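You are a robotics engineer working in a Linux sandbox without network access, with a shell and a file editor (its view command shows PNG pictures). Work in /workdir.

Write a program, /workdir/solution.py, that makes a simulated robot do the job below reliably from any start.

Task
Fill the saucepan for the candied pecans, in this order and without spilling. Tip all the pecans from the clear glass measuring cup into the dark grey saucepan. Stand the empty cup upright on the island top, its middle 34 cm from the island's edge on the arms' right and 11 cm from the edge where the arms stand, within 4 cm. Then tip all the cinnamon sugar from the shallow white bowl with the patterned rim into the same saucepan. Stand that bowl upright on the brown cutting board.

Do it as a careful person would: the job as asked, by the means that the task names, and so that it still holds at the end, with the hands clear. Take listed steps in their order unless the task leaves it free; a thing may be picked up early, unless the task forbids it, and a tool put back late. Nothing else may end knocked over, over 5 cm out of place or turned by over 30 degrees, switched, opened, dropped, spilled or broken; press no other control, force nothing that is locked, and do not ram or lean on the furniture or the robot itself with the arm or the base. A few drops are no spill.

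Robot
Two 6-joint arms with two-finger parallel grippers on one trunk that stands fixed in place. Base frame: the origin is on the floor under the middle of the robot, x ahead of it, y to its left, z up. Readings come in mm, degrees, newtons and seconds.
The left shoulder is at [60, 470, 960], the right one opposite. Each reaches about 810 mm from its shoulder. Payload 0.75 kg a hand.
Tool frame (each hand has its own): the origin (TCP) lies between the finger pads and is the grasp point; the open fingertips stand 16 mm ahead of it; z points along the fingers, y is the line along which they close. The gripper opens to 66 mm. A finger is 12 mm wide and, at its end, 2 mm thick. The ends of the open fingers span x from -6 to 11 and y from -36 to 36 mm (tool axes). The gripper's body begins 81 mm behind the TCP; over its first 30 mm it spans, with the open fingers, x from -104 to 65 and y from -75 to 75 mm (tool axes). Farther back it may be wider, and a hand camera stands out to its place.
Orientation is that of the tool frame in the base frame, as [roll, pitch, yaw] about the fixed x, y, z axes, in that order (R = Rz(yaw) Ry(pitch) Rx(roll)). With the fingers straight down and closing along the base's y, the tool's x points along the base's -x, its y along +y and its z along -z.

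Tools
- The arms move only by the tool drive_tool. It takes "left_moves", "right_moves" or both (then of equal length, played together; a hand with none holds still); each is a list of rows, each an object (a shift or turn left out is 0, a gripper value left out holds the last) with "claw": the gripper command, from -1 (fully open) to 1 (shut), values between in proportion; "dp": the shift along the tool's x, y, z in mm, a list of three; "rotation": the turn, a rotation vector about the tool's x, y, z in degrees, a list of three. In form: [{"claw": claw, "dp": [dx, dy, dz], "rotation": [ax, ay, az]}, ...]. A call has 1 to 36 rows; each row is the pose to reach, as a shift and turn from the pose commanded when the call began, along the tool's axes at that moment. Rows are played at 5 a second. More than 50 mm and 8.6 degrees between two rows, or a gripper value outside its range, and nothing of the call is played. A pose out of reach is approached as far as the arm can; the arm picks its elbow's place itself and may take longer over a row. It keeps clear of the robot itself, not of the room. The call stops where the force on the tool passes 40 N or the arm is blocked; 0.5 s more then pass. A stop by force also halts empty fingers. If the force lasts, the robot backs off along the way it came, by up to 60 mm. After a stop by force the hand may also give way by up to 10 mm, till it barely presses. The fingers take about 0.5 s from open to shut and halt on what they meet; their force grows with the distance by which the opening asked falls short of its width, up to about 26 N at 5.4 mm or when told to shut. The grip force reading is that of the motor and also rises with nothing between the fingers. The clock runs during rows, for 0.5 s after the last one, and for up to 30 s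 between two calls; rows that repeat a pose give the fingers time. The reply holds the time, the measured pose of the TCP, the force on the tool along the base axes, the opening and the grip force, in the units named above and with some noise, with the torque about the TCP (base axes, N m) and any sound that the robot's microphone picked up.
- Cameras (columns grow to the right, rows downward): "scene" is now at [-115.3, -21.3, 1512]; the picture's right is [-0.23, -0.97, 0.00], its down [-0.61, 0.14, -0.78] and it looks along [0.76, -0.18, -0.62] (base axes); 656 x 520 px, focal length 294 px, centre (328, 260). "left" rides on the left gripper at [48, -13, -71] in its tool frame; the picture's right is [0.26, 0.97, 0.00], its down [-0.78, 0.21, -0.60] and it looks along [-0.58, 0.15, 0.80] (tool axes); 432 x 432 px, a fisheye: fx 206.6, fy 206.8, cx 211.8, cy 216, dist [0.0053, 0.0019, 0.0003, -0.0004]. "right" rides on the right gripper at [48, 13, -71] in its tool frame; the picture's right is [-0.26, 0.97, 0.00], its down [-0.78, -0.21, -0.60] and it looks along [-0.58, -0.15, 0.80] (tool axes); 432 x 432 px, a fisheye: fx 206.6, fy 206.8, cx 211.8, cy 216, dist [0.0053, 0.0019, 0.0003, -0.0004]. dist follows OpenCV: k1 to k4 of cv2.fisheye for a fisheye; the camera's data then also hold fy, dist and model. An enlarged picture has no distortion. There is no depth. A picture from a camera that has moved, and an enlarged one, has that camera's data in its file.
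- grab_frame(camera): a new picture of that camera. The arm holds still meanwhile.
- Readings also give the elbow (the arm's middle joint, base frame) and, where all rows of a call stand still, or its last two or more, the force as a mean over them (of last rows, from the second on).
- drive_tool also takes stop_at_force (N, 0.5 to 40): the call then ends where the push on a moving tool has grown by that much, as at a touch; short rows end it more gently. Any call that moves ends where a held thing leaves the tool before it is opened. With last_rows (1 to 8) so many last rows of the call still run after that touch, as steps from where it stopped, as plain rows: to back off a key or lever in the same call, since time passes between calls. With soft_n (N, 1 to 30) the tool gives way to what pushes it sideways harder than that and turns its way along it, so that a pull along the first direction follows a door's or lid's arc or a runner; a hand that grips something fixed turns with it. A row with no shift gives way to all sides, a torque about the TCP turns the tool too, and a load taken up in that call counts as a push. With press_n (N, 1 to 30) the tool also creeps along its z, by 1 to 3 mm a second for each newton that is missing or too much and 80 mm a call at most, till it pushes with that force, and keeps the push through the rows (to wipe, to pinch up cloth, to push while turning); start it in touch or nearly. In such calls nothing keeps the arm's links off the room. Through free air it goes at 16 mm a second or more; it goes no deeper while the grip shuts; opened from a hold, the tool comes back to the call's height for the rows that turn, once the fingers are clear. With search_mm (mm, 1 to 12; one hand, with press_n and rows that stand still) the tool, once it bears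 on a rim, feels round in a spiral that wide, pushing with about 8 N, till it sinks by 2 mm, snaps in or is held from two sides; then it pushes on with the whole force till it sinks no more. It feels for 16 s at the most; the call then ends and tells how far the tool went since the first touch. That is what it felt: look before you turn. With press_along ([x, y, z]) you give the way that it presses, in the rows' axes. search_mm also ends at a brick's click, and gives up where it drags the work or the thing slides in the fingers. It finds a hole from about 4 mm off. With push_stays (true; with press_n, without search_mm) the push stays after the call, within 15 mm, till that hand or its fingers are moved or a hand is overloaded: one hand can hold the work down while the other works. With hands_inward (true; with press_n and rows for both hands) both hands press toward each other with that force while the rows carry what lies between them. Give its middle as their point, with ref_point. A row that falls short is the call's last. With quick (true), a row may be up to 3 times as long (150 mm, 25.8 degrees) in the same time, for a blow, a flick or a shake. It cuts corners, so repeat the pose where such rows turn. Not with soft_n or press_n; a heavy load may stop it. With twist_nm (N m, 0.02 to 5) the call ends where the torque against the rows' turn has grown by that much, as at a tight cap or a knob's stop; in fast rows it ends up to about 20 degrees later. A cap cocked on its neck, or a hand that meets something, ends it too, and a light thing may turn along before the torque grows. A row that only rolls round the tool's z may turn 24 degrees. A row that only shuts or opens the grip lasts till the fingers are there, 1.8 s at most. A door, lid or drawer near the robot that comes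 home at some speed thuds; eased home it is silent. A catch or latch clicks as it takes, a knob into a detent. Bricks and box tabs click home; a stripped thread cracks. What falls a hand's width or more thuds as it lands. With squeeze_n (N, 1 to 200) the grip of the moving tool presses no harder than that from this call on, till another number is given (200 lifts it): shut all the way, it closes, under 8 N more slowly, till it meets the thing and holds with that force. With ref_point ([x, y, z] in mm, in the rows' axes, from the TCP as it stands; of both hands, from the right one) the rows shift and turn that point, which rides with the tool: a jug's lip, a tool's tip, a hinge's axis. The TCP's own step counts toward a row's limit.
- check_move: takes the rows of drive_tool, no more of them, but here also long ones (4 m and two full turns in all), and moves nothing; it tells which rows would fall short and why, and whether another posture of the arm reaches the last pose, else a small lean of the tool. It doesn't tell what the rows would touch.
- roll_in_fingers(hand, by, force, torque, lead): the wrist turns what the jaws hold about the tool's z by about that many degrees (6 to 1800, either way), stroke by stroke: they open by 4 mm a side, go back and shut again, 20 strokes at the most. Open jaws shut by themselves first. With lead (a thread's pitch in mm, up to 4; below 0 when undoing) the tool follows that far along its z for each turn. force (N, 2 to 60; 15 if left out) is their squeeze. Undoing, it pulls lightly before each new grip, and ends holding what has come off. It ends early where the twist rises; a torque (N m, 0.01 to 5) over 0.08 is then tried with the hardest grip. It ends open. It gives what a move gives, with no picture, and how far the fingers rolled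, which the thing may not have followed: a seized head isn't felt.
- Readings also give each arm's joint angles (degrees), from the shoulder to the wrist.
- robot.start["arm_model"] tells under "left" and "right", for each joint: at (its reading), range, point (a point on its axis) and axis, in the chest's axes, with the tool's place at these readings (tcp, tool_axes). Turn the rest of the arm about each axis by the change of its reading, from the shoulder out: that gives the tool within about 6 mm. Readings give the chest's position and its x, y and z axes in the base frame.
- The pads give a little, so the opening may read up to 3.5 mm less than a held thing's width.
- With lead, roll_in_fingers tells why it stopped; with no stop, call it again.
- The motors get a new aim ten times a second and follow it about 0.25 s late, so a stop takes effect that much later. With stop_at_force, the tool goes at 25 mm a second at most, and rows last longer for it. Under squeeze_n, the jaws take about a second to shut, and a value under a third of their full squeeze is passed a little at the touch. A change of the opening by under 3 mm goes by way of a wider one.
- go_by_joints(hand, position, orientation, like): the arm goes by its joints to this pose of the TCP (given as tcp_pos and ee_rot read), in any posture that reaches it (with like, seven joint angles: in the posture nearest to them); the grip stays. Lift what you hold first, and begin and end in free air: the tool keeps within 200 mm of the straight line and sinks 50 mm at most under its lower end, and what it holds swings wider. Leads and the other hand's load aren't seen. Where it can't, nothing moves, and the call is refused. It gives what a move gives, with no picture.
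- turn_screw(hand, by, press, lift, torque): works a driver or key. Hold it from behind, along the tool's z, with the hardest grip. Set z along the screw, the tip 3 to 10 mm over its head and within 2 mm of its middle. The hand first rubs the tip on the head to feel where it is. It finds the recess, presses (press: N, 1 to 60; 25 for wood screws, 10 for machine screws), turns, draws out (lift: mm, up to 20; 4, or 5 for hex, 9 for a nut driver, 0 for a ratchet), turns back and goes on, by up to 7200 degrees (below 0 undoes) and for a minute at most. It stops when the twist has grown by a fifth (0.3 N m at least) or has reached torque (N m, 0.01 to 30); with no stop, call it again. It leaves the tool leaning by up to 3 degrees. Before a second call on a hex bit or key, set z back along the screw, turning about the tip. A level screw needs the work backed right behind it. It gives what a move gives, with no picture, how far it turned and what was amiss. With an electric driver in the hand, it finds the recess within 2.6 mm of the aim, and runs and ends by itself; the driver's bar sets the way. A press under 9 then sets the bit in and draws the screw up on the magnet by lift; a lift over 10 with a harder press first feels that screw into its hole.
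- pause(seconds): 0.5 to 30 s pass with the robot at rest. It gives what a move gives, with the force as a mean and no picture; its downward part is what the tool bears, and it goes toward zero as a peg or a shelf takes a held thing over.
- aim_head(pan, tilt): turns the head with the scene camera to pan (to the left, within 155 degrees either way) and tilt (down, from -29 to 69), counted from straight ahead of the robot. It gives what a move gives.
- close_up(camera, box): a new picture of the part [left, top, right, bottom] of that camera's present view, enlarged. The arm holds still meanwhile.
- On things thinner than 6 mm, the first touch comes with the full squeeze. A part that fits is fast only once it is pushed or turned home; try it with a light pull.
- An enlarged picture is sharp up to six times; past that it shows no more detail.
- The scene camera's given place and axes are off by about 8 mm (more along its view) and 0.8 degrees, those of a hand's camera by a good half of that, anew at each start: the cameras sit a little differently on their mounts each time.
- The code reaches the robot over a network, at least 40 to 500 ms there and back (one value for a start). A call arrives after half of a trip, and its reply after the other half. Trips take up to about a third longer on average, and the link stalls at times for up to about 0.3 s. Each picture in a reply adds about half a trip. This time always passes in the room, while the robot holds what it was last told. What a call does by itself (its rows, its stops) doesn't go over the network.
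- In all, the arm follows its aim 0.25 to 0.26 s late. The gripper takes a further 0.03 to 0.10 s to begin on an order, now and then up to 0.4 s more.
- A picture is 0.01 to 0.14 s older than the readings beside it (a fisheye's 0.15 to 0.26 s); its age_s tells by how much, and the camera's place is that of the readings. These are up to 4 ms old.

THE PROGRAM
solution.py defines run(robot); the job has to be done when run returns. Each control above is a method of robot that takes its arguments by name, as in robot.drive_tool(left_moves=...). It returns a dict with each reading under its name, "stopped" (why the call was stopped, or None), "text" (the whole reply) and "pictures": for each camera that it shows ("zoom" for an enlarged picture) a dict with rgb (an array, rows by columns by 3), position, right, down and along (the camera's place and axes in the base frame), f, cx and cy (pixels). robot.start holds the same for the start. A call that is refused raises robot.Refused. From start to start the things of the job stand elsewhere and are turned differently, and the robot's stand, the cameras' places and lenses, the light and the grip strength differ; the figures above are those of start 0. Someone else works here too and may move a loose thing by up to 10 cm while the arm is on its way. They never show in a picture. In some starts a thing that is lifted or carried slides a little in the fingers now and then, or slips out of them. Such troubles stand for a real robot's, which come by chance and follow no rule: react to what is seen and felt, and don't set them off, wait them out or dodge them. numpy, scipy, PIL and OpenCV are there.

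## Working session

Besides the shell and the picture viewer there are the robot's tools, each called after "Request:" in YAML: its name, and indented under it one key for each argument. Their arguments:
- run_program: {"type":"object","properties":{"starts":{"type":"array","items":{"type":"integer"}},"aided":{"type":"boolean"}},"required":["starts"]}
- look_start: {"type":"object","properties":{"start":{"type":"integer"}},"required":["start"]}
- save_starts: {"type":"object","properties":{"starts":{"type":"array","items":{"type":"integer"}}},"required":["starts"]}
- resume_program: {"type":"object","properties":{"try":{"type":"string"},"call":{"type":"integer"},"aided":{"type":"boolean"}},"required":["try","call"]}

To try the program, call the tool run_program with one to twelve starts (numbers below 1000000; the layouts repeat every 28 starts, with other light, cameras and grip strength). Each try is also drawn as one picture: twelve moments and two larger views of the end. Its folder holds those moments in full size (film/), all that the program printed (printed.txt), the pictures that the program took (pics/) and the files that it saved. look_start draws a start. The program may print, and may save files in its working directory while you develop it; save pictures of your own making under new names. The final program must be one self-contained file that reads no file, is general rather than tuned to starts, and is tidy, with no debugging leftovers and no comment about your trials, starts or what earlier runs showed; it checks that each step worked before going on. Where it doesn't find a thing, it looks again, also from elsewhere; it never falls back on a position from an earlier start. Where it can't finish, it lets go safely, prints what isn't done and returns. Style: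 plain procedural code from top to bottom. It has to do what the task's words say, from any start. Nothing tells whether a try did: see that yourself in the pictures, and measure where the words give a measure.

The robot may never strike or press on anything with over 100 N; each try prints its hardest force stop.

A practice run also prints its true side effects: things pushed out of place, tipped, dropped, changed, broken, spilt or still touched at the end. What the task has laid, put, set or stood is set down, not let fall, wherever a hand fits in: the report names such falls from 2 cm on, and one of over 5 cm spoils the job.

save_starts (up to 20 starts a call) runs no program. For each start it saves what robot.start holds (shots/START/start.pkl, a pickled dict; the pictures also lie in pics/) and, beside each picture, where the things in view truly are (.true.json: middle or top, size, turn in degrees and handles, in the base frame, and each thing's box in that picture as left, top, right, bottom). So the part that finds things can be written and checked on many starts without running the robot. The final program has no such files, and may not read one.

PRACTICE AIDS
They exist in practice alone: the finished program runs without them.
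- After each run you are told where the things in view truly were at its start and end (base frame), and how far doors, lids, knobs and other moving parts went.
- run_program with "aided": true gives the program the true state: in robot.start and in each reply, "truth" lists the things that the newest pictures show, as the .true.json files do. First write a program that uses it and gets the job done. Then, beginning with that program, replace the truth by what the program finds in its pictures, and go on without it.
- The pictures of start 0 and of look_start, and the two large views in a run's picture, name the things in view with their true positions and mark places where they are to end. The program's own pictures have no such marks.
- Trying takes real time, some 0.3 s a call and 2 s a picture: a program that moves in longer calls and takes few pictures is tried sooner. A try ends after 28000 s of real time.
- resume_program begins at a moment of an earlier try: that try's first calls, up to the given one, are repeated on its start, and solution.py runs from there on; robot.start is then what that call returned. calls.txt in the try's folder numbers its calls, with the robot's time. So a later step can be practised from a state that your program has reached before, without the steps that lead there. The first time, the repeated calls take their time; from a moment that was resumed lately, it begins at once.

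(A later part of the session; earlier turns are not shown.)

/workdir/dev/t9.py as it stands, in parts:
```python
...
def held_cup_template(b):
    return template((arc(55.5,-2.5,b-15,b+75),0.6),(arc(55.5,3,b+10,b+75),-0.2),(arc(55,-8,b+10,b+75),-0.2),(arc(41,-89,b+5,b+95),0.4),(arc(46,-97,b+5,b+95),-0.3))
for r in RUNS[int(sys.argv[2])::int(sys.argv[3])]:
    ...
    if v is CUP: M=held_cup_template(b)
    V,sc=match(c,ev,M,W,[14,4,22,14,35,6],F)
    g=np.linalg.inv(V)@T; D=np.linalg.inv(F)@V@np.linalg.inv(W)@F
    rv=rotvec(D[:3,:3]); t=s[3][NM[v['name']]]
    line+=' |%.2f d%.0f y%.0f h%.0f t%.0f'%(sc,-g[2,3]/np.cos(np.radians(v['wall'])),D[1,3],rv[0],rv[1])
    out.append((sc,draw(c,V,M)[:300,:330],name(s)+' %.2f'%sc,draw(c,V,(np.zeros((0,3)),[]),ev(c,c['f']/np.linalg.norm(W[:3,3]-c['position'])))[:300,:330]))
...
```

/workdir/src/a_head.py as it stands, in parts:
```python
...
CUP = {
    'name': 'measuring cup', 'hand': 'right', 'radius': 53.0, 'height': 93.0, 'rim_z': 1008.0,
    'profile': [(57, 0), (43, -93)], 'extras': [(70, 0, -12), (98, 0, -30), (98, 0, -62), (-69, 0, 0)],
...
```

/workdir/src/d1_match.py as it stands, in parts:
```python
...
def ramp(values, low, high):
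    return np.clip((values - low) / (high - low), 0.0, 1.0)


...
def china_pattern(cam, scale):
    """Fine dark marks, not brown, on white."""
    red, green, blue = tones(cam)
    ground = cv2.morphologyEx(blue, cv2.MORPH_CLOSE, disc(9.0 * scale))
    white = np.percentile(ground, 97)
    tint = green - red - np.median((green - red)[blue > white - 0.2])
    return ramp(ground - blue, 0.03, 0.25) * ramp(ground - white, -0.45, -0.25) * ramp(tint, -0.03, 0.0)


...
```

View /workdir/dev/m.png

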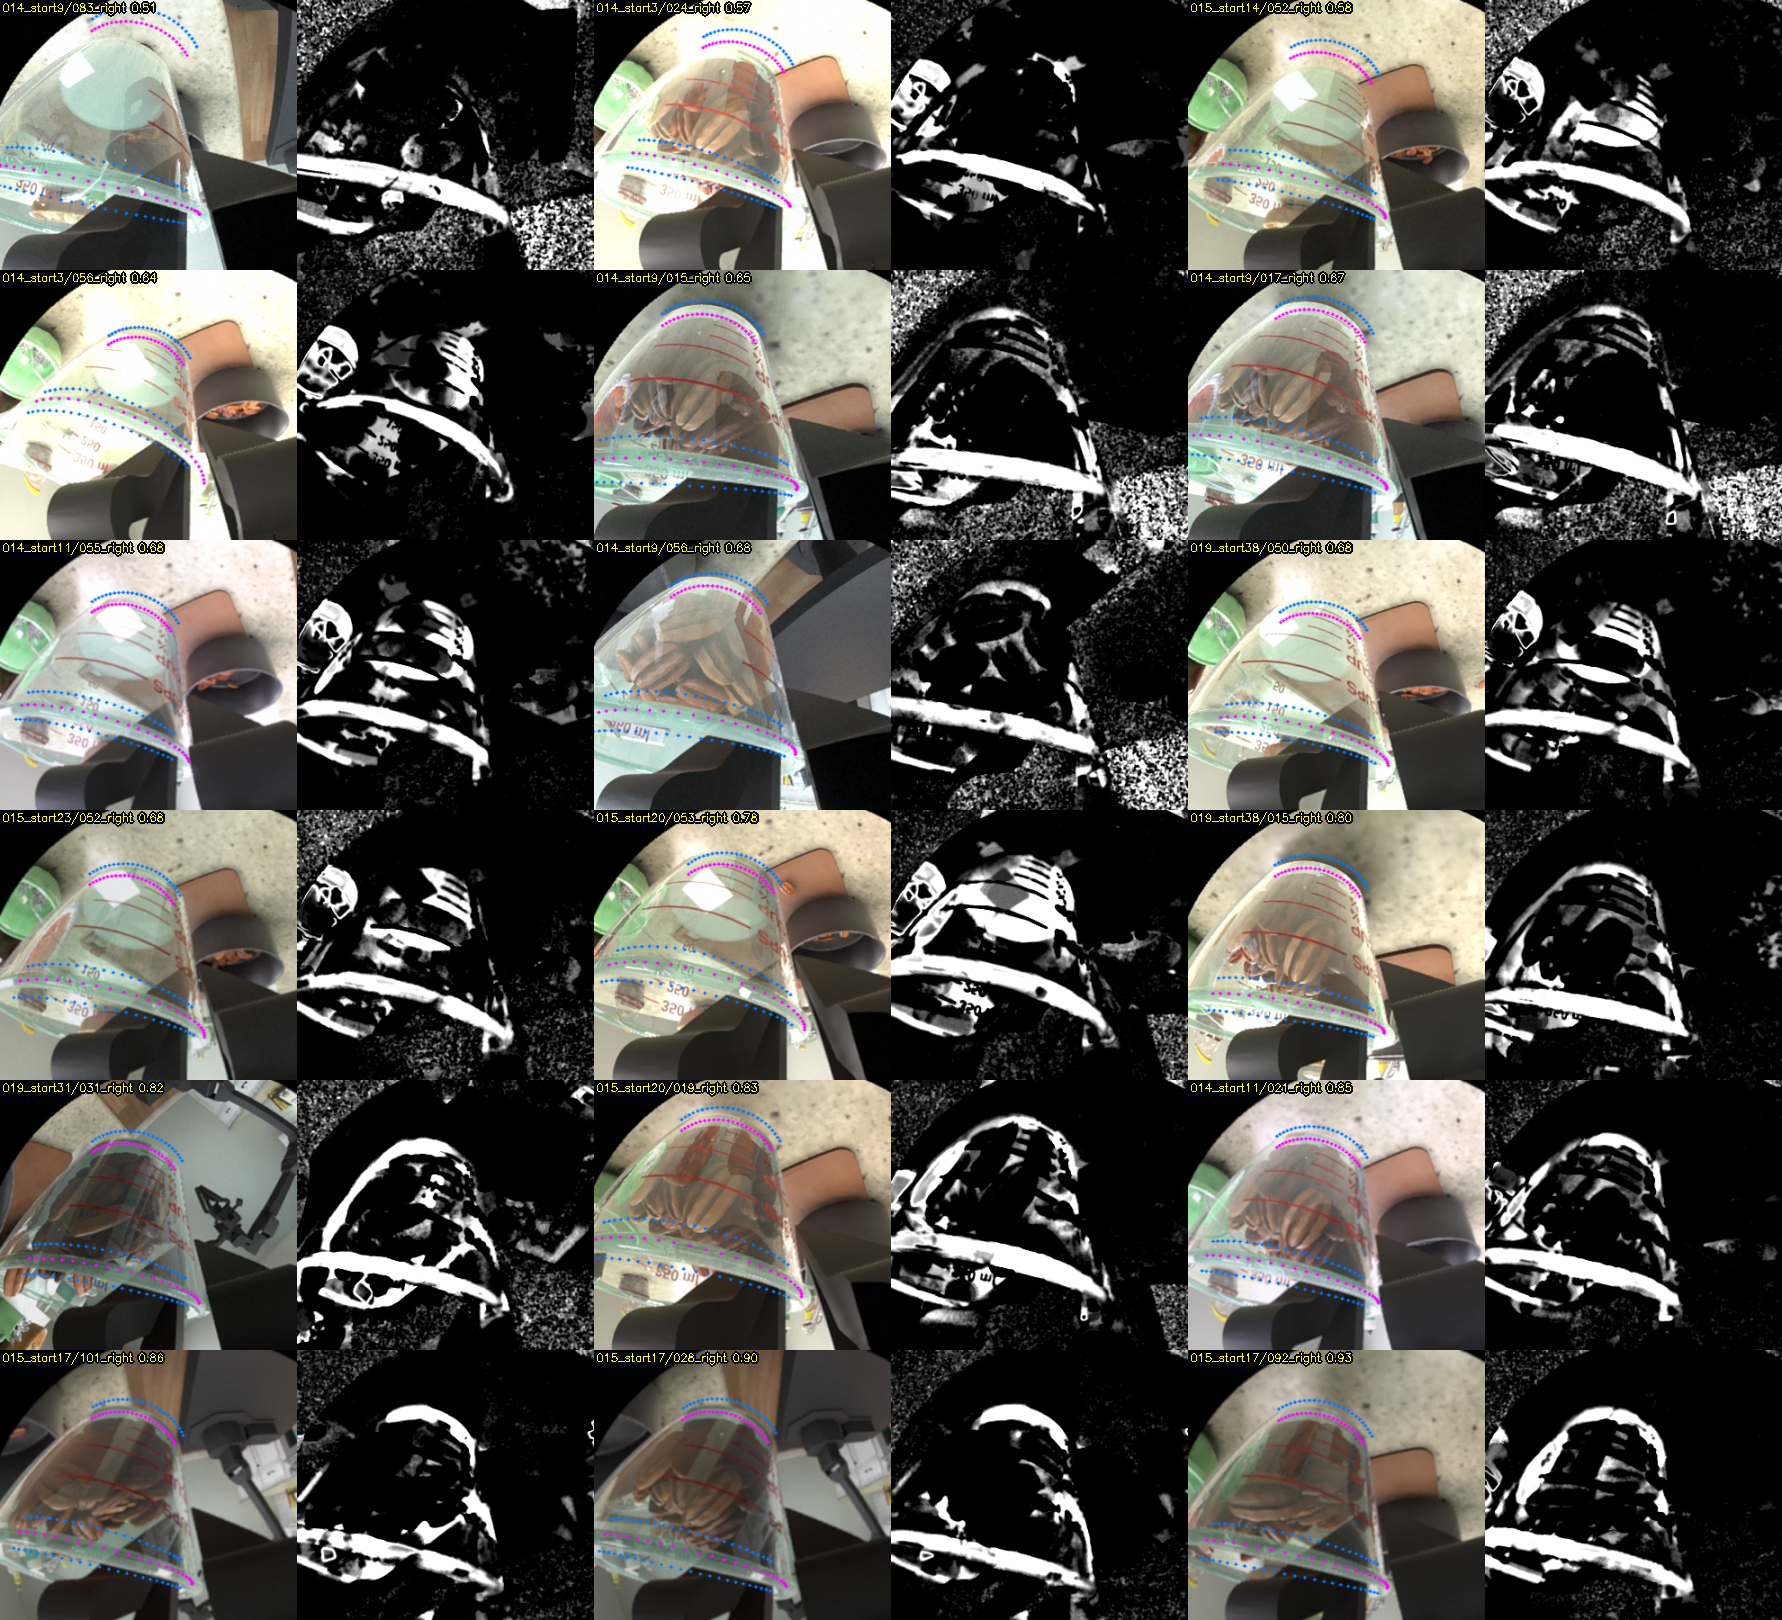

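```bash
cd /workdir/dev; sed -i "s/'radius': 53.0, 'height': 93.0/'radius': 55.5, 'height': 93.0/" ../src/a_head.py; sed -i 's/\[14,4,22,14,35,6\]/[0,2.5,22,12,35,3]/; s/arc(55.5,3,b+10,b+75),-0.2/arc(55.5,2,b+10,b+75),-0.25/; s/arc(55,-8,b+10,b+75),-0.2/arc(55,-7,b+10,b+75),-0.25/' t9.py; python3 t9.py 0 0 3 | cut -c1-260; python3 t9.py 1 0 2 | cut -c1-300
```

```text
013_start0 |0.76 d20 y-2 h-4 t2 |0.84 d18 y-0 h0 t3 |0.84 d20 y-0 h-2 t5 |0.84 d18 y0 h0 t4 |0.86 d18 y0 h-0 t4 |0.76 d17 y-1 h2 t4 |0.86 d19 y1 h-1 t4 |0.73 d18 y1 h-1 t5
014_start11 |0.68 d18 y2 h-4 t-2 |0.74 d19 y0 h0 t3 |0.79 d19 y0 h-0 t4 |0.79 d19 y0 h-0 t3 |0.77 d17 y1 h-0 t1 |0.75 d18 y1 h-1 t2 |0.88 d17 y2 h0 t3 |0.64 d17 y2 h-2 t4
014_start3 |0.74 d16 y0 h-3 t1 |0.71 d16 y-0 h2 t4 |0.61 d14 y1 h1 t1 |0.62 d16 y0 h2 t3 |0.55 d12 y0 h7 t-4 |0.68 d16 y-2 h0 t4 |0.84 d16 y-1 h-1 t5 |0.56 d17 y-2 h-1 t14
014_start6 |0.74 d14 y-1 h1 t-2 |0.79 d14 y-1 h1 t-1 |0.84 d14 y-1 h1 t-1 |0.82 d14 y-1 h1 t-1 |0.81 d14 y-1 h0 t-1 |0.66 d12 y0 h-1 t2 |0.75 d11 y-1 h-2 t4 |0.62 d12 y-1 h-5 t7
014_start9 |0.57 d15 y-0 h-6 t-1 |0.60 d15 y0 h-1 t1 |0.65 d14 y1 h-1 t2 |0.76 d15 y-0 h-5 t-1 |0.75 d16 y-0 h-5 t0 |0.77 d15 y-0 h-4 t3 |0.75 d15 y-0 h-4 t3 |0.74 d16 y-1 h-4 t2 |0.60 d14 y1 h-3 t2 |0.68 d14 y1 h-4 t2 |0.46 d9 y-1 h10 t-11
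015_start14 |0.75 d21 y0 h-4 t-0 |0.74 d22 y-0 h-0 t4 |0.77 d22 y0 h-0 t2 |0.77 d21 y-0 h0 t4 |0.76 d21 y-0 h0 t3 |0.76 d22 y0 h0 t5 |0.75 d19 y0 h-0 t5 |0.55 d15 y-1 h4 t1
015_start17 |0.92 d21 y-1 h1 t2 |0.91 d22 y-1 h2 t4 |0.94 d22 y-1 h2 t4 |0.93 d22 y-1 h2 t4 |0.95 d22 y-1 h1 t4 |0.89 d22 y1 h2 t3 |0.83 d21 y1 h2 t3 |0.77 d21 y-1 h3 t4 |0.91 d20 y-1 h0 t2 |0.91 d21 y-1 h2 t4 |0.92 d21 y-1 h1 t4 |0.92 d21 y-1 h2 t4 |0.93 d21 
015_start20 |0.66 d17 y0 h-4 t-1 |0.65 d17 y-0 h-0 t2 |0.73 d18 y-0 h-0 t2 |0.71 d18 y-1 h0 t2 |0.78 d18 y-1 h0 t2 |0.79 d15 y1 h-0 t1 |0.67 d14 y1 h-2 t-2 |0.60 d16 y1 h-3 t2
015_start23 |0.76 d19 y-2 h-2 t0 |0.78 d21 y-2 h1 t3 |0.81 d20 y-1 h1 t2 |0.80 d20 y-1 h1 t2 |0.80 d20 y-1 h1 t2 |0.78 d18 y1 h2 t2 |0.77 d19 y0 h1 t3 |0.67 d18 y1 h-2 t5
018_start2 |0.75 d19 y0 h-4 t1 |0.75 d19 y-1 h-0 t2 |0.79 d20 y-0 h-1 t2 |0.82 d19 y-1 h-1 t3 |0.80 d19 y-1 h-0 t2 |0.77 d20 y-1 h1 t4 |0.74 d18 y-1 h0 t3 |0.66 d18 y0 h-3 t9
019_start25 |0.81 d20 y0 h-2 t1 |0.84 d21 y0 h5 t6 |0.86 d21 y-0 h4 t6 |0.86 d21 y0 h5 t6 |0.87 d20 y1 h5 t7 |0.81 d20 y0 h8 t7 |0.77 d21 y1 h6 t7 |0.66 d21 y1 h-4 t11
019_start28 |0.81 d22 y-1 h-4 t2 |0.83 d22 y0 h0 t4 |0.86 d23 y0 h1 t5 |0.85 d23 y0 h1 t5 |0.85 d23 y0 h0 t5 |0.88 d22 y1 h2 t8 |0.80 d22 y1 h1 t8 |0.60 d18 y2 h-5 t10
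019_start31 |0.83 d19 y-1 h-3 t2 |0.87 d18 y0 h1 t4 |0.90 d21 y-1 h0 t5 |0.94 d20 y-1 h0 t5 |0.93 d21 y-1 h0 t5 |0.85 d18 y1 h2 t3 |0.78 d17 y2 h-1 t3 |0.78 d22 y-1 h-2 t15
019_start38 |0.72 d20 y-1 h-3 t1 |0.74 d21 y-1 h-1 t2 |0.78 d21 y-1 h-1 t2 |0.76 d22 y-1 h-2 t2 |0.72 d20 y-0 h-0 t2 |0.76 d20 y-0 h0 t3 |0.82 d20 y-1 h1 t3 |0.57 d18 y2 h-4 t1
013_start0 |0.46 d8 y-2 h-2 t3 |0.43 d8 y-2 h-1 t3 |0.44 d7 y-2 h-2 t3 |0.45 d8 y-2 h-1 t3 |0.45 d8 y-2 h-2 t3 |0.28 d8 y-2 h-1 t3 |0.39 d9 y-2 h-1 t4 |0.42 d8 y-2 h-1 t4
014_start10
014_start12 |0.26 d30 y-2 h6 t4 |0.30 d29 y-2 h5 t4 |0.34 d28 y-2 h5 t3 |0.32 d34 y-2 h6 t4 |0.24 d30 y-2 h6 t4 |0.13 d36 y-2 h8 t4 |0.19 d33 y-2 h6 t4 |0.29 d30 y-2 h6 t4
014_start3 |0.40 d5 y-2 h-2 t0 |0.41 d5 y-1 h-2 t0 |0.31 d6 y-1 h-6 t3 |0.41 d5 y-1 h-2 t0 |0.42 d14 y-2 h0 t0 |0.24 d-4 y-2 h-4 t-2 |0.34 d6 y-2 h-1 t-6 |0.39 d4 y-2 h-2 t-6
014_start5 |0.40 d11 y-2 h-1 t2 |0.42 d12 y-2 h-1 t2 |0.40 d8 y-2 h-2 t-0 |0.41 d-1 y1 h-4 t-1 |0.31 d16 y-1 h-5 t5 |0.40 d14 y-2 h-0 t0 |0.42 d14 y-2 h-0 t0 |0.32 d-2 y0 h-4 t-2 |0.39 d4 y-1 h-1 t-2 |0.39 d8 y-2 h1 t-7
014_start7 |0.40 d9 y-2 h-2 t-1 |0.39 d7 y-2 h1 t-1 |0.41 d7 y-2 h1 t-1 |0.41 d6 y-2 h1 t-1 |0.41 d8 y-2 h1 t-1 |0.24 d-4 y-2 h-0 t-5 |0.33 d7 y-2 h1 t-1 |0.42 d6 y-2 h-0 t-1
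014_start9 |0.38 d11 y-2 h-2 t3 |0.39 d14 y-2 h4 t2 |0.36 d12 y-2 h3 t2 |0.31 d19 y-1 h3 t6 |0.39 d12 y-2 h3 t2 |0.25 d-3 y-2 h1 t-3 |0.35 d11 y-1 h3 t2 |0.37 d6 y-2 h-1 t-1
015_start13 |0.43 d17 y-2 h-1 t2 |0.44 d16 y-2 h3 t2 |0.41 d16 y-2 h3 t1 |0.41 d17 y-2 h0 t2 |0.41 d19 y-2 h1 t2 |0.32 d31 y-2 h4 t2 |0.39 d19 y-2 h1 t0 |0.40 d19 y-2 h1 t0
015_start15 |0.36 d23 y-2 h1 t-3 |0.42 d14 y-2 h-1 t-4 |0.41 d14 y-2 h-1 t-3 |0.31 d27 y-1 h1 t2 |0.41 d14 y-2 h-1 t-4 |0.37 d13 y-2 h-1 t-4 |0.38 d15 y-2 h-0 t-4 |0.43 d13 y-2 h-1 t-4
015_start17 |0.33 d-3 y-2 h-1 t13 |0.32 d-3 y-2 h-1 t13 |0.32 d0 y-2 h-0 t15 |0.33 d6 y-2 h1 t15 |0.34 d5 y-2 h1 t15 |0.31 d3 y-2 h0 t15 |0.41 d2 y-2 h1 t10 |0.42 d-1 y-2 h0 t10 |0.41 d-1 y-2 h0 t10 |0.42 d-1 y-2 h0 t10 |0.42 d0 y-2 h1 t10 |0.41 d1 y-2 h1 t10 |0.38 d-0 y-2 h-1 t17 |0.37 d-0 y-2 h-0 
015_start19 |0.35 d13 y-2 h2 t5 |0.37 d13 y-2 h2 t5 |0.32 d34 y-2 h5 t11 |0.34 d24 y-2 h4 t7 |0.34 d24 y-2 h4 t7 |0.30 d26 y-2 h5 t6 |0.36 d13 y-2 h2 t5 |0.36 d27 y-2 h6 t5
015_start21 |0.41 d12 y-2 h-1 t0 |0.41 d12 y-2 h-1 t0 |0.38 d13 y-2 h-0 t0 |0.35 d26 y-2 h1 t6 |0.41 d13 y-2 h-0 t0 |0.39 d10 y-2 h-1 t0 |0.41 d12 y-2 h-1 t0 |0.43 d12 y-2 h-0 t0
015_start23 |0.32 d19 y-2 h3 t1 |0.32 d21 y-2 h3 t1 |0.33 d23 y-2 h4 t1 |0.30 d30 y-2 h5 t5 |0.29 d26 y-2 h4 t3 |0.27 d29 y-2 h4 t4 |0.33 d24 y-2 h4 t1 |0.32 d20 y-2 h3 t1
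018_start17 |0.35 d-3 y-2 h-1 t12 |0.30 d-0 y-2 h0 t13 |0.32 d8 y-2 h2 t13 |0.34 d7 y-2 h2 t13 |0.32 d3 y-2 h0 t13 |0.25 d5 y-2 h2 t13 |0.33 d10 y-2 h3 t12 |0.31 d8 y-2 h2 t12
018_start20 |0.37 d23 y-2 h2 t-1 |0.39 d20 y-2 h2 t-0 |0.37 d23 y-2 h3 t-0 |0.34 d31 y-2 h3 t4 |0.34 d20 y-2 h2 t-1 |0.35 d21 y-2 h2 t-1 |0.36 d19 y-2 h1 t-1 |0.35 d22 y-2 h2 t-1
019_start25 |0.35 d14 y-2 h-1 t1 |0.38 d18 y-2 h4 t0 |0.36 d15 y-2 h4 t1 |0.39 d18 y-2 h4 t0 |0.37 d15 y-2 h3 t1 |0.18 d-2 y-2 h-8 t6 |0.36 d19 y-2 h4 t0 |0.38 d19 y-2 h5 t-0
019_start27 |0.33 d20 y-2 h4 t2 |0.33 d14 y-1 h2 t2 |0.32 d15 y-2 h3 t2 |0.33 d20 y-2 h4 t2 |0.32 d20 y-2 h4 t3 |0.29 d18 y-2 h4 t2 |0.31 d13 y-2 h2 t2 |0.34 d20 y-2 h4 t3
019_start29 |0.40 d3 y-2 h-0 t2 |0.38 d4 y-2 h-0 t2 |0.38 d-4 y-2 h-2 t-1 |0.30 d10 y-2 h-1 t4 |0.36 d-4 y-2 h-2 t-2 |0.20 d-2 y-2 h2 t-2 |0.25 d-3 y-2 h2 t-2 |0.35 d-3 y-2 h1 t-8
019_start31 |0.36 d11 y-2 h-1 t-1 |0.45 d10 y-2 h-2 t-1 |0.10 d8 y2 h-7 t21 |0.22 d6 y-2 h10 t5 |0.42 d5 y-2 h-3 t-1 |0.42 d8 y-2 h-2 t-1 |0.33 d11 y-2 h-5 t3 |0.42 d8 y-2 h-2 t-1 |0.42 d8 y-2 h-2 t-1 |0.35 d8 y-2 h-2 t-1 |0.43 d8 y-2 h-3 t-1 |0.41 d7 y-2 h-3 t-1
019_start33 |0.19 d14 y-2 h1 t1 |0.35 d14 y-2 h1 t1 |0.20 d15 y-2 h-5 t5 |0.35 d15 y-2 h1 t1 |0.30 d14 y-2 h1 t1 |0.13 d19 y-1 h3 t1 |0.30 d13 y-2 h0 t1 |0.29 d17 y-2 h2 t-2
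019_start45 |0.39 d10 y-2 h3 t12 |0.36 d11 y-2 h4 t12 |0.38 d11 y-2 h4 t12 |0.41 d10 y-2 h3 t12 |0.36 d11 y-2 h4 t12 |0.21 d18 y-2 h2 t16 |0.37 d12 y-2 h4 t12 |0.37 d12 y-2 h4 t12
```

View /workdir/dev/m.png

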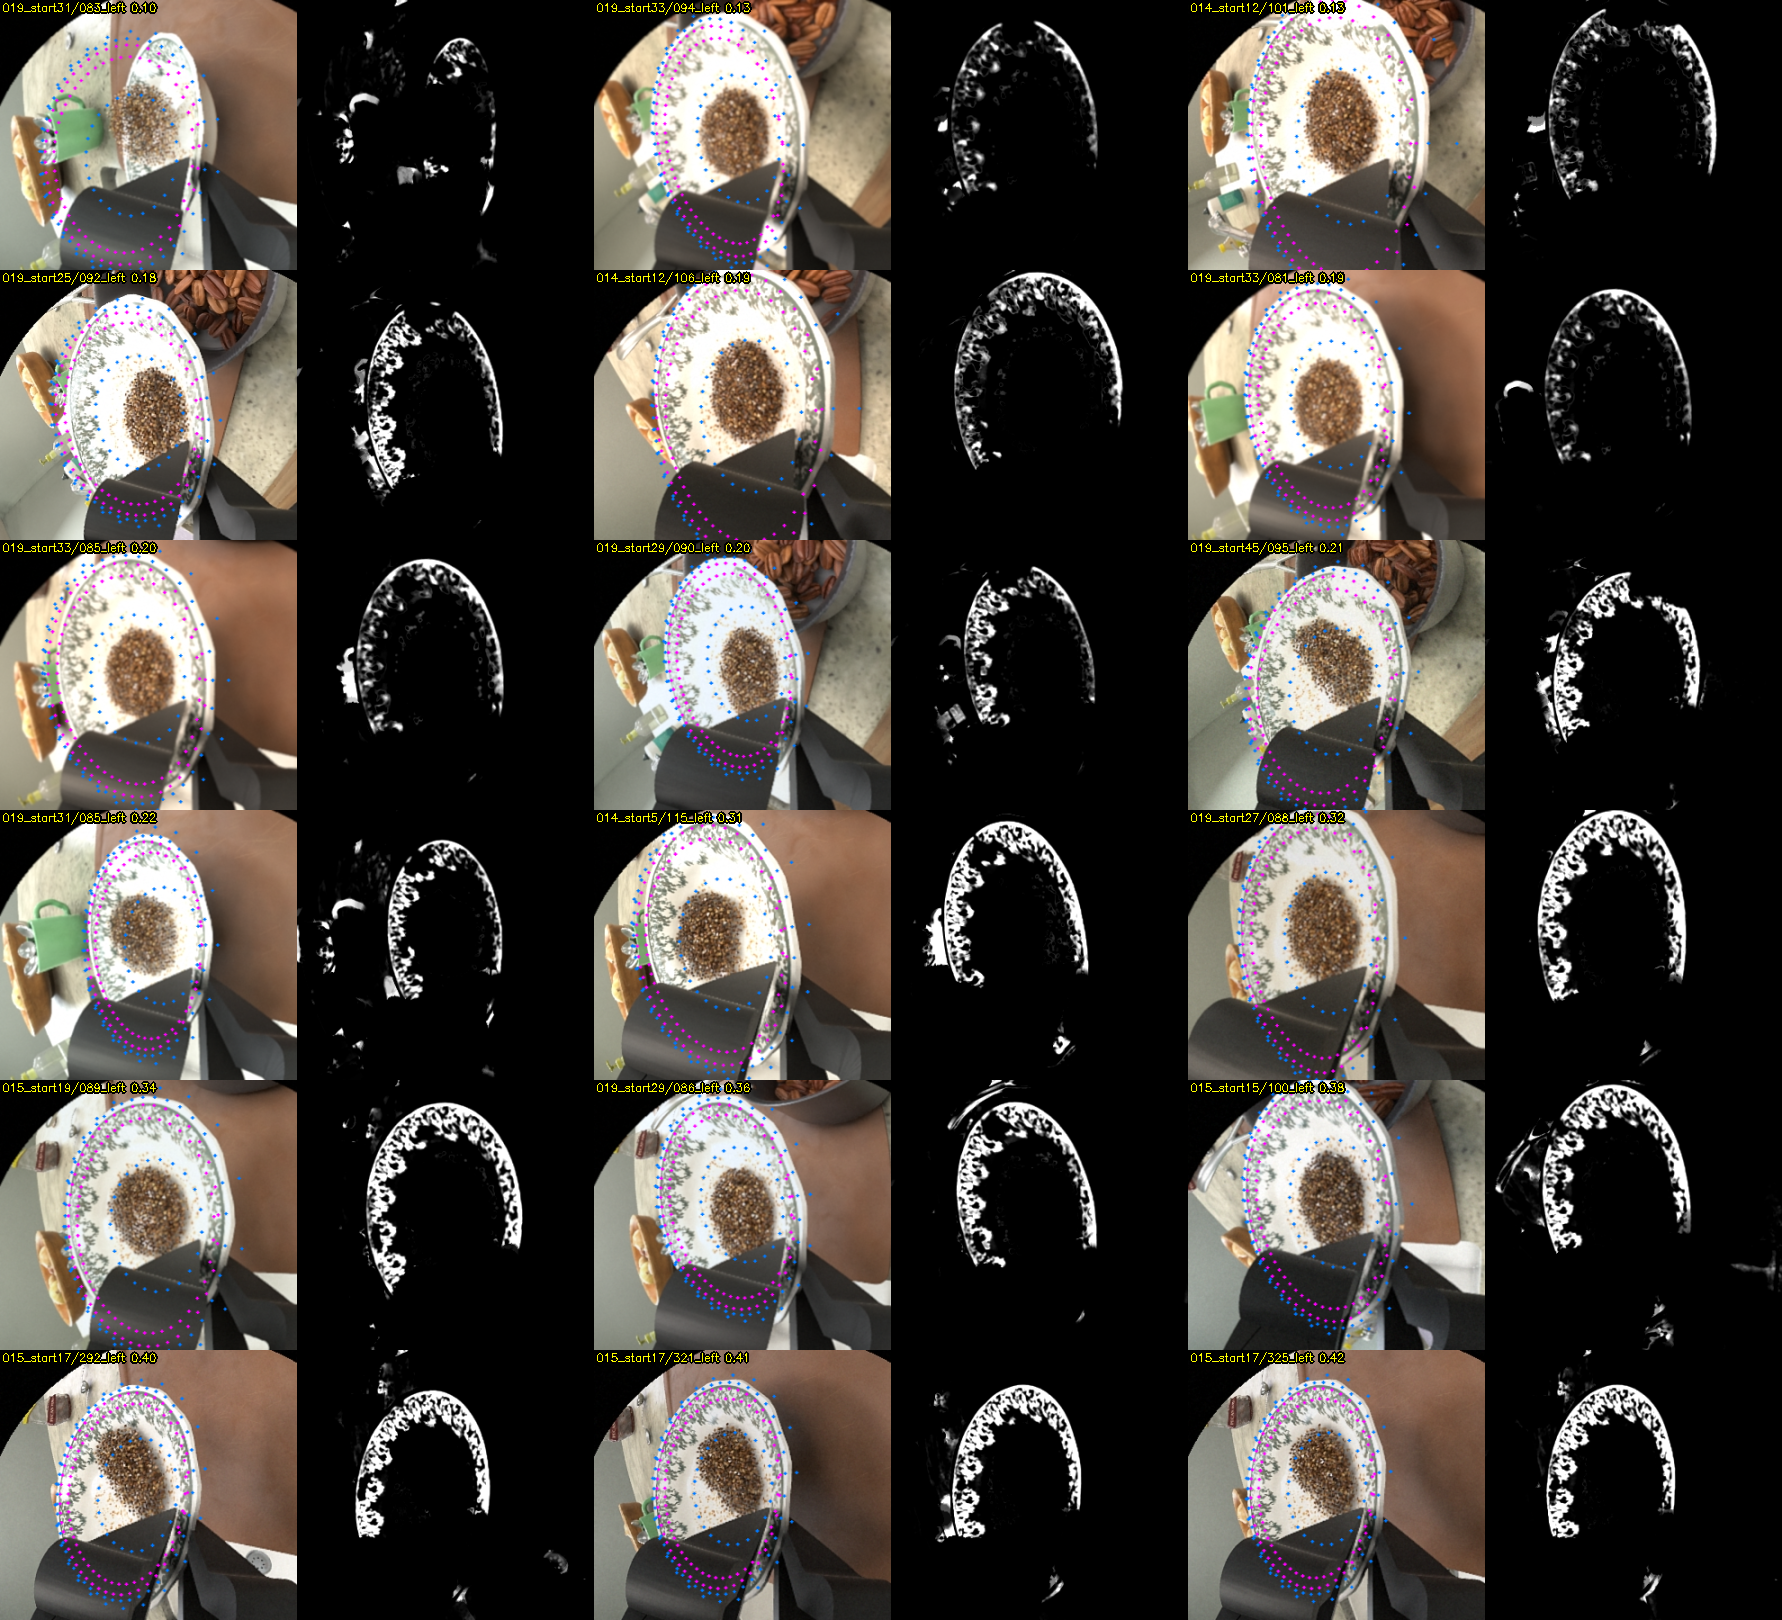

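```bash
cd /workdir/dev; python3 - <<'E'
s=open('../src/d1_match.py').read()
s=s.replace("""    return ramp(ground - blue, 0.03, 0.25) * ramp(ground - white, -0.45, -0.25) * ramp(tint, -0.03, 0.0)""",
"""    greyish = ramp(tint, -0.09, -0.04) * ramp(tint, 0.25, 0.17)
    return ramp(ground - blue, 0.03, 0.22) * ramp(ground - white, -0.65, -0.4) * greyish""")
open('../src/d1_match.py','w').write(s)
E
sed -i 's/\[0,2.5,22,12,35,3\]/[0,2.5,22,12,35,3] if v is CUP else [0,10,22,12,35,8]/; s/t%.0f.%(sc/t%.0f s%.0f'"'"'%(sc/; s/rv\[0\],rv\[1\])/rv[0],rv[1],rv[2])/' t9.py;  python3 t9.py 1 0 2 | cut -c1-300
```

```text
013_start0 |0.47 d7 y-3 h-2 t3 s1 |0.44 d8 y-3 h-1 t3 s1 |0.45 d7 y-3 h-2 t3 s1 |0.45 d7 y-3 h-2 t3 s1 |0.45 d6 y-3 h-2 t3 s1 |0.32 d-1 y-5 h-4 t1 s-1 |0.40 d12 y-3 h-1 t4 s0 |0.44 d3 y-4 h-3 t3 s0
014_start10
014_start12 |0.47 d7 y-6 h-0 t-0 s4 |0.47 d8 y-5 h-0 t-0 s4 |0.46 d8 y-5 h-0 t-0 s4 |0.46 d4 y-4 h-1 t-1 s7 |0.46 d8 y-5 h-0 t-0 s4 |0.36 d6 y-6 h-1 t-0 s4 |0.43 d4 y-3 h-1 t-0 s8 |0.48 d8 y-5 h-0 t-0 s4
014_start3 |0.45 d13 y-4 h-0 t0 s2 |0.42 d5 y-0 h-2 t1 s4 |0.40 d15 y-3 h-0 t0 s1 |0.35 d-5 y-3 h-9 t-2 s1 |0.45 d13 y-3 h-0 t0 s2 |0.29 d-6 y-4 h-5 t-2 s2 |0.37 d6 y-2 h-1 t-6 s-2 |0.42 d11 y-4 h0 t-6 s-3
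014_start5 |0.44 d10 y-3 h-1 t2 s3 |0.45 d11 y-3 h-1 t2 s3 |0.43 d13 y-3 h-1 t-0 s-1 |0.42 d19 y-5 h1 t0 s-4 |0.40 d20 y-5 h1 t0 s-4 |0.35 d25 y-3 h0 t5 s-2 |0.45 d14 y-3 h-1 t-0 s-2 |0.35 d12 y-3 h-1 t-0 s-3 |0.40 d3 y-2 h-2 t-2 s-2 |0.44 d8 y-4 h1 t-7 s-1
014_start7 |0.45 d17 y-5 h0 t-0 s-2 |0.42 d16 y-4 h3 t-1 s-3 |0.42 d17 y-4 h3 t-0 s-3 |0.35 d26 y-3 h5 t4 s-2 |0.42 d18 y-4 h4 t-0 s-3 |0.27 d-4 y-4 h-1 t-4 s-3 |0.36 d5 y-2 h1 t-1 s-1 |0.43 d16 y-4 h2 t-1 s-3
014_start9 |0.40 d20 y-5 h0 t3 s-1 |0.39 d9 y-2 h3 t1 s2 |0.37 d11 y-2 h3 t2 s2 |0.36 d10 y-2 h3 t2 s2 |0.39 d11 y-2 h3 t2 s2 |0.27 d5 y-4 h3 t-2 s1 |0.26 d-3 y-1 h-3 t-4 s3 |0.38 d3 y-3 h-2 t-1 s3
015_start13 |0.47 d14 y-3 h-2 t2 s3 |0.48 d15 y-1 h2 t2 s4 |0.44 d15 y-2 h2 t1 s4 |0.46 d15 y-4 h-0 t2 s3 |0.45 d14 y-3 h-1 t2 s5 |0.44 d15 y-3 h-1 t1 s5 |0.49 d15 y-3 h-1 t1 s5 |0.48 d15 y-4 h-1 t1 s4
015_start15 |0.44 d13 y-3 h-2 t-4 s4 |0.43 d14 y-3 h-1 t-4 s3 |0.43 d13 y-3 h-1 t-4 s3 |0.41 d14 y-2 h-1 t-4 s3 |0.41 d20 y-4 h1 t-3 s2 |0.40 d3 y-1 h-3 t-5 s5 |0.37 d27 y-5 h3 t-2 s0 |0.42 d21 y-4 h1 t-3 s1
015_start17 |0.40 d15 y-6 h3 t14 s2 |0.42 d8 y-5 h1 t15 s3 |0.42 d9 y-5 h2 t15 s3 |0.43 d-0 y-3 h-0 t15 s5 |0.43 d0 y-3 h-0 t15 s5 |0.41 d9 y-5 h2 t15 s3 |0.43 d12 y-6 h3 t9 s-2 |0.44 d12 y-6 h3 t9 s-2 |0.42 d12 y-6 h3 t10 s-2 |0.44 d2 y-3 h1 t10 s1 |0.44 d3 y-2 h1 t10 s0 |0.41 d12 y-6 h3 t9 s-1 |0.
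015_start19 |0.48 d4 y-4 h-1 t5 s5 |0.49 d4 y-4 h-0 t5 s5 |0.45 d4 y-4 h-0 t5 s5 |0.47 d4 y-4 h-0 t5 s5 |0.47 d4 y-4 h-1 t5 s5 |0.40 d8 y-3 h0 t5 s5 |0.44 d5 y-3 h-0 t5 s5 |0.48 d4 y-4 h-0 t2 s5
015_start21 |0.41 d21 y-4 h2 t1 s-0 |0.41 d21 y-4 h2 t1 s-0 |0.39 d12 y-3 h-0 t0 s1 |0.32 d26 y-2 h0 t6 s1 |0.43 d12 y-2 h-1 t0 s2 |0.32 d6 y-2 h-5 t-6 s2 |0.42 d21 y-4 h2 t1 s-0 |0.44 d11 y-2 h-1 t-0 s1
015_start23 |0.42 d14 y-5 h1 t-0 s2 |0.41 d14 y-6 h1 t-0 s2 |0.41 d15 y-5 h1 t-0 s2 |0.40 d8 y-4 h-0 t-1 s4 |0.42 d7 y-4 h-1 t-1 s4 |0.40 d10 y-4 h-0 t-1 s5 |0.42 d8 y-4 h-0 t-1 s5 |0.42 d7 y-5 h-0 t-1 s5
018_start17 |0.43 d8 y-5 h1 t13 s2 |0.42 d9 y-5 h2 t13 s3 |0.41 d9 y-4 h2 t12 s3 |0.42 d-1 y-3 h-0 t13 s5 |0.43 d-1 y-3 h0 t13 s5 |0.36 d1 y-6 h-0 t13 s2 |0.44 d9 y-5 h2 t12 s3 |0.43 d-1 y-3 h-0 t12 s6
018_start20 |0.49 d9 y-3 h-2 t-2 s6 |0.48 d8 y-3 h-2 t-1 s6 |0.47 d10 y-3 h-1 t-1 s6 |0.45 d8 y-2 h-2 t-1 s6 |0.45 d11 y-3 h-1 t-1 s6 |0.45 d10 y-2 h-1 t-1 s6 |0.43 d10 y-2 h-1 t-1 s7 |0.46 d10 y-3 h-1 t-1 s6
019_start25 |0.45 d14 y-6 h-1 t1 s2 |0.45 d9 y-1 h2 t1 s6 |0.44 d14 y-4 h3 t0 s3 |0.44 d10 y-1 h2 t1 s6 |0.45 d16 y-4 h3 t1 s4 |0.22 d15 y-1 h-2 t9 s7 |0.43 d8 y-1 h2 t1 s6 |0.46 d9 y-1 h2 t0 s6
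019_start27 |0.45 d10 y-3 h1 t2 s5 |0.45 d10 y-3 h1 t2 s5 |0.44 d9 y-3 h1 t2 s5 |0.46 d10 y-3 h1 t2 s6 |0.45 d10 y-3 h1 t2 s6 |0.43 d7 y-3 h0 t1 s6 |0.44 d10 y-3 h1 t1 s6 |0.46 d10 y-3 h1 t1 s6
019_start29 |0.42 d2 y-4 h-1 t1 s1 |0.40 d4 y-3 h-0 t2 s2 |0.38 d-2 y-3 h-2 t-0 s-1 |0.30 d1 y-2 h-4 t4 s-0 |0.37 d-3 y-3 h-2 t-2 s-1 |0.30 d-0 y-6 h2 t-2 s-3 |0.32 d0 y-5 h2 t-2 s-2 |0.40 d-0 y-5 h2 t-7 s-2
019_start31 |0.40 d10 y-3 h-2 t-1 s3 |0.46 d10 y-2 h-2 t-0 s3 |0.10 d24 y4 h-5 t24 s4 |0.27 d15 y-3 h11 t7 s0 |0.45 d10 y-5 h-2 t-1 s-1 |0.45 d10 y-5 h-2 t-1 s-1 |0.35 d20 y-2 h-1 t3 s1 |0.45 d12 y-4 h-2 t-1 s-1 |0.44 d11 y-5 h-2 t-1 s-1 |0.37 d7 y-3 h-3 t-2 s2 |0.44 d8 y-2 h-3 t-1 s2 |0.43 d11 y-5 
019_start33 |0.41 d9 y-4 h-0 t1 s3 |0.41 d10 y-4 h-1 t1 s3 |0.40 d-4 y-2 h-4 t-1 s5 |0.43 d8 y-4 h-1 t1 s2 |0.41 d0 y-2 h-3 t-0 s5 |0.33 d-2 y-3 h-3 t0 s6 |0.40 d11 y-4 h-0 t1 s3 |0.44 d18 y-6 h2 t-2 s3
019_start45 |0.44 d5 y-4 h1 t12 s2 |0.44 d6 y-4 h2 t12 s3 |0.44 d7 y-4 h3 t12 s3 |0.43 d8 y-3 h2 t12 s3 |0.42 d6 y-4 h2 t12 s3 |0.25 d9 y-3 h0 t16 s6 |0.46 d6 y-4 h2 t12 s3 |0.44 d6 y-4 h2 t12 s3
```

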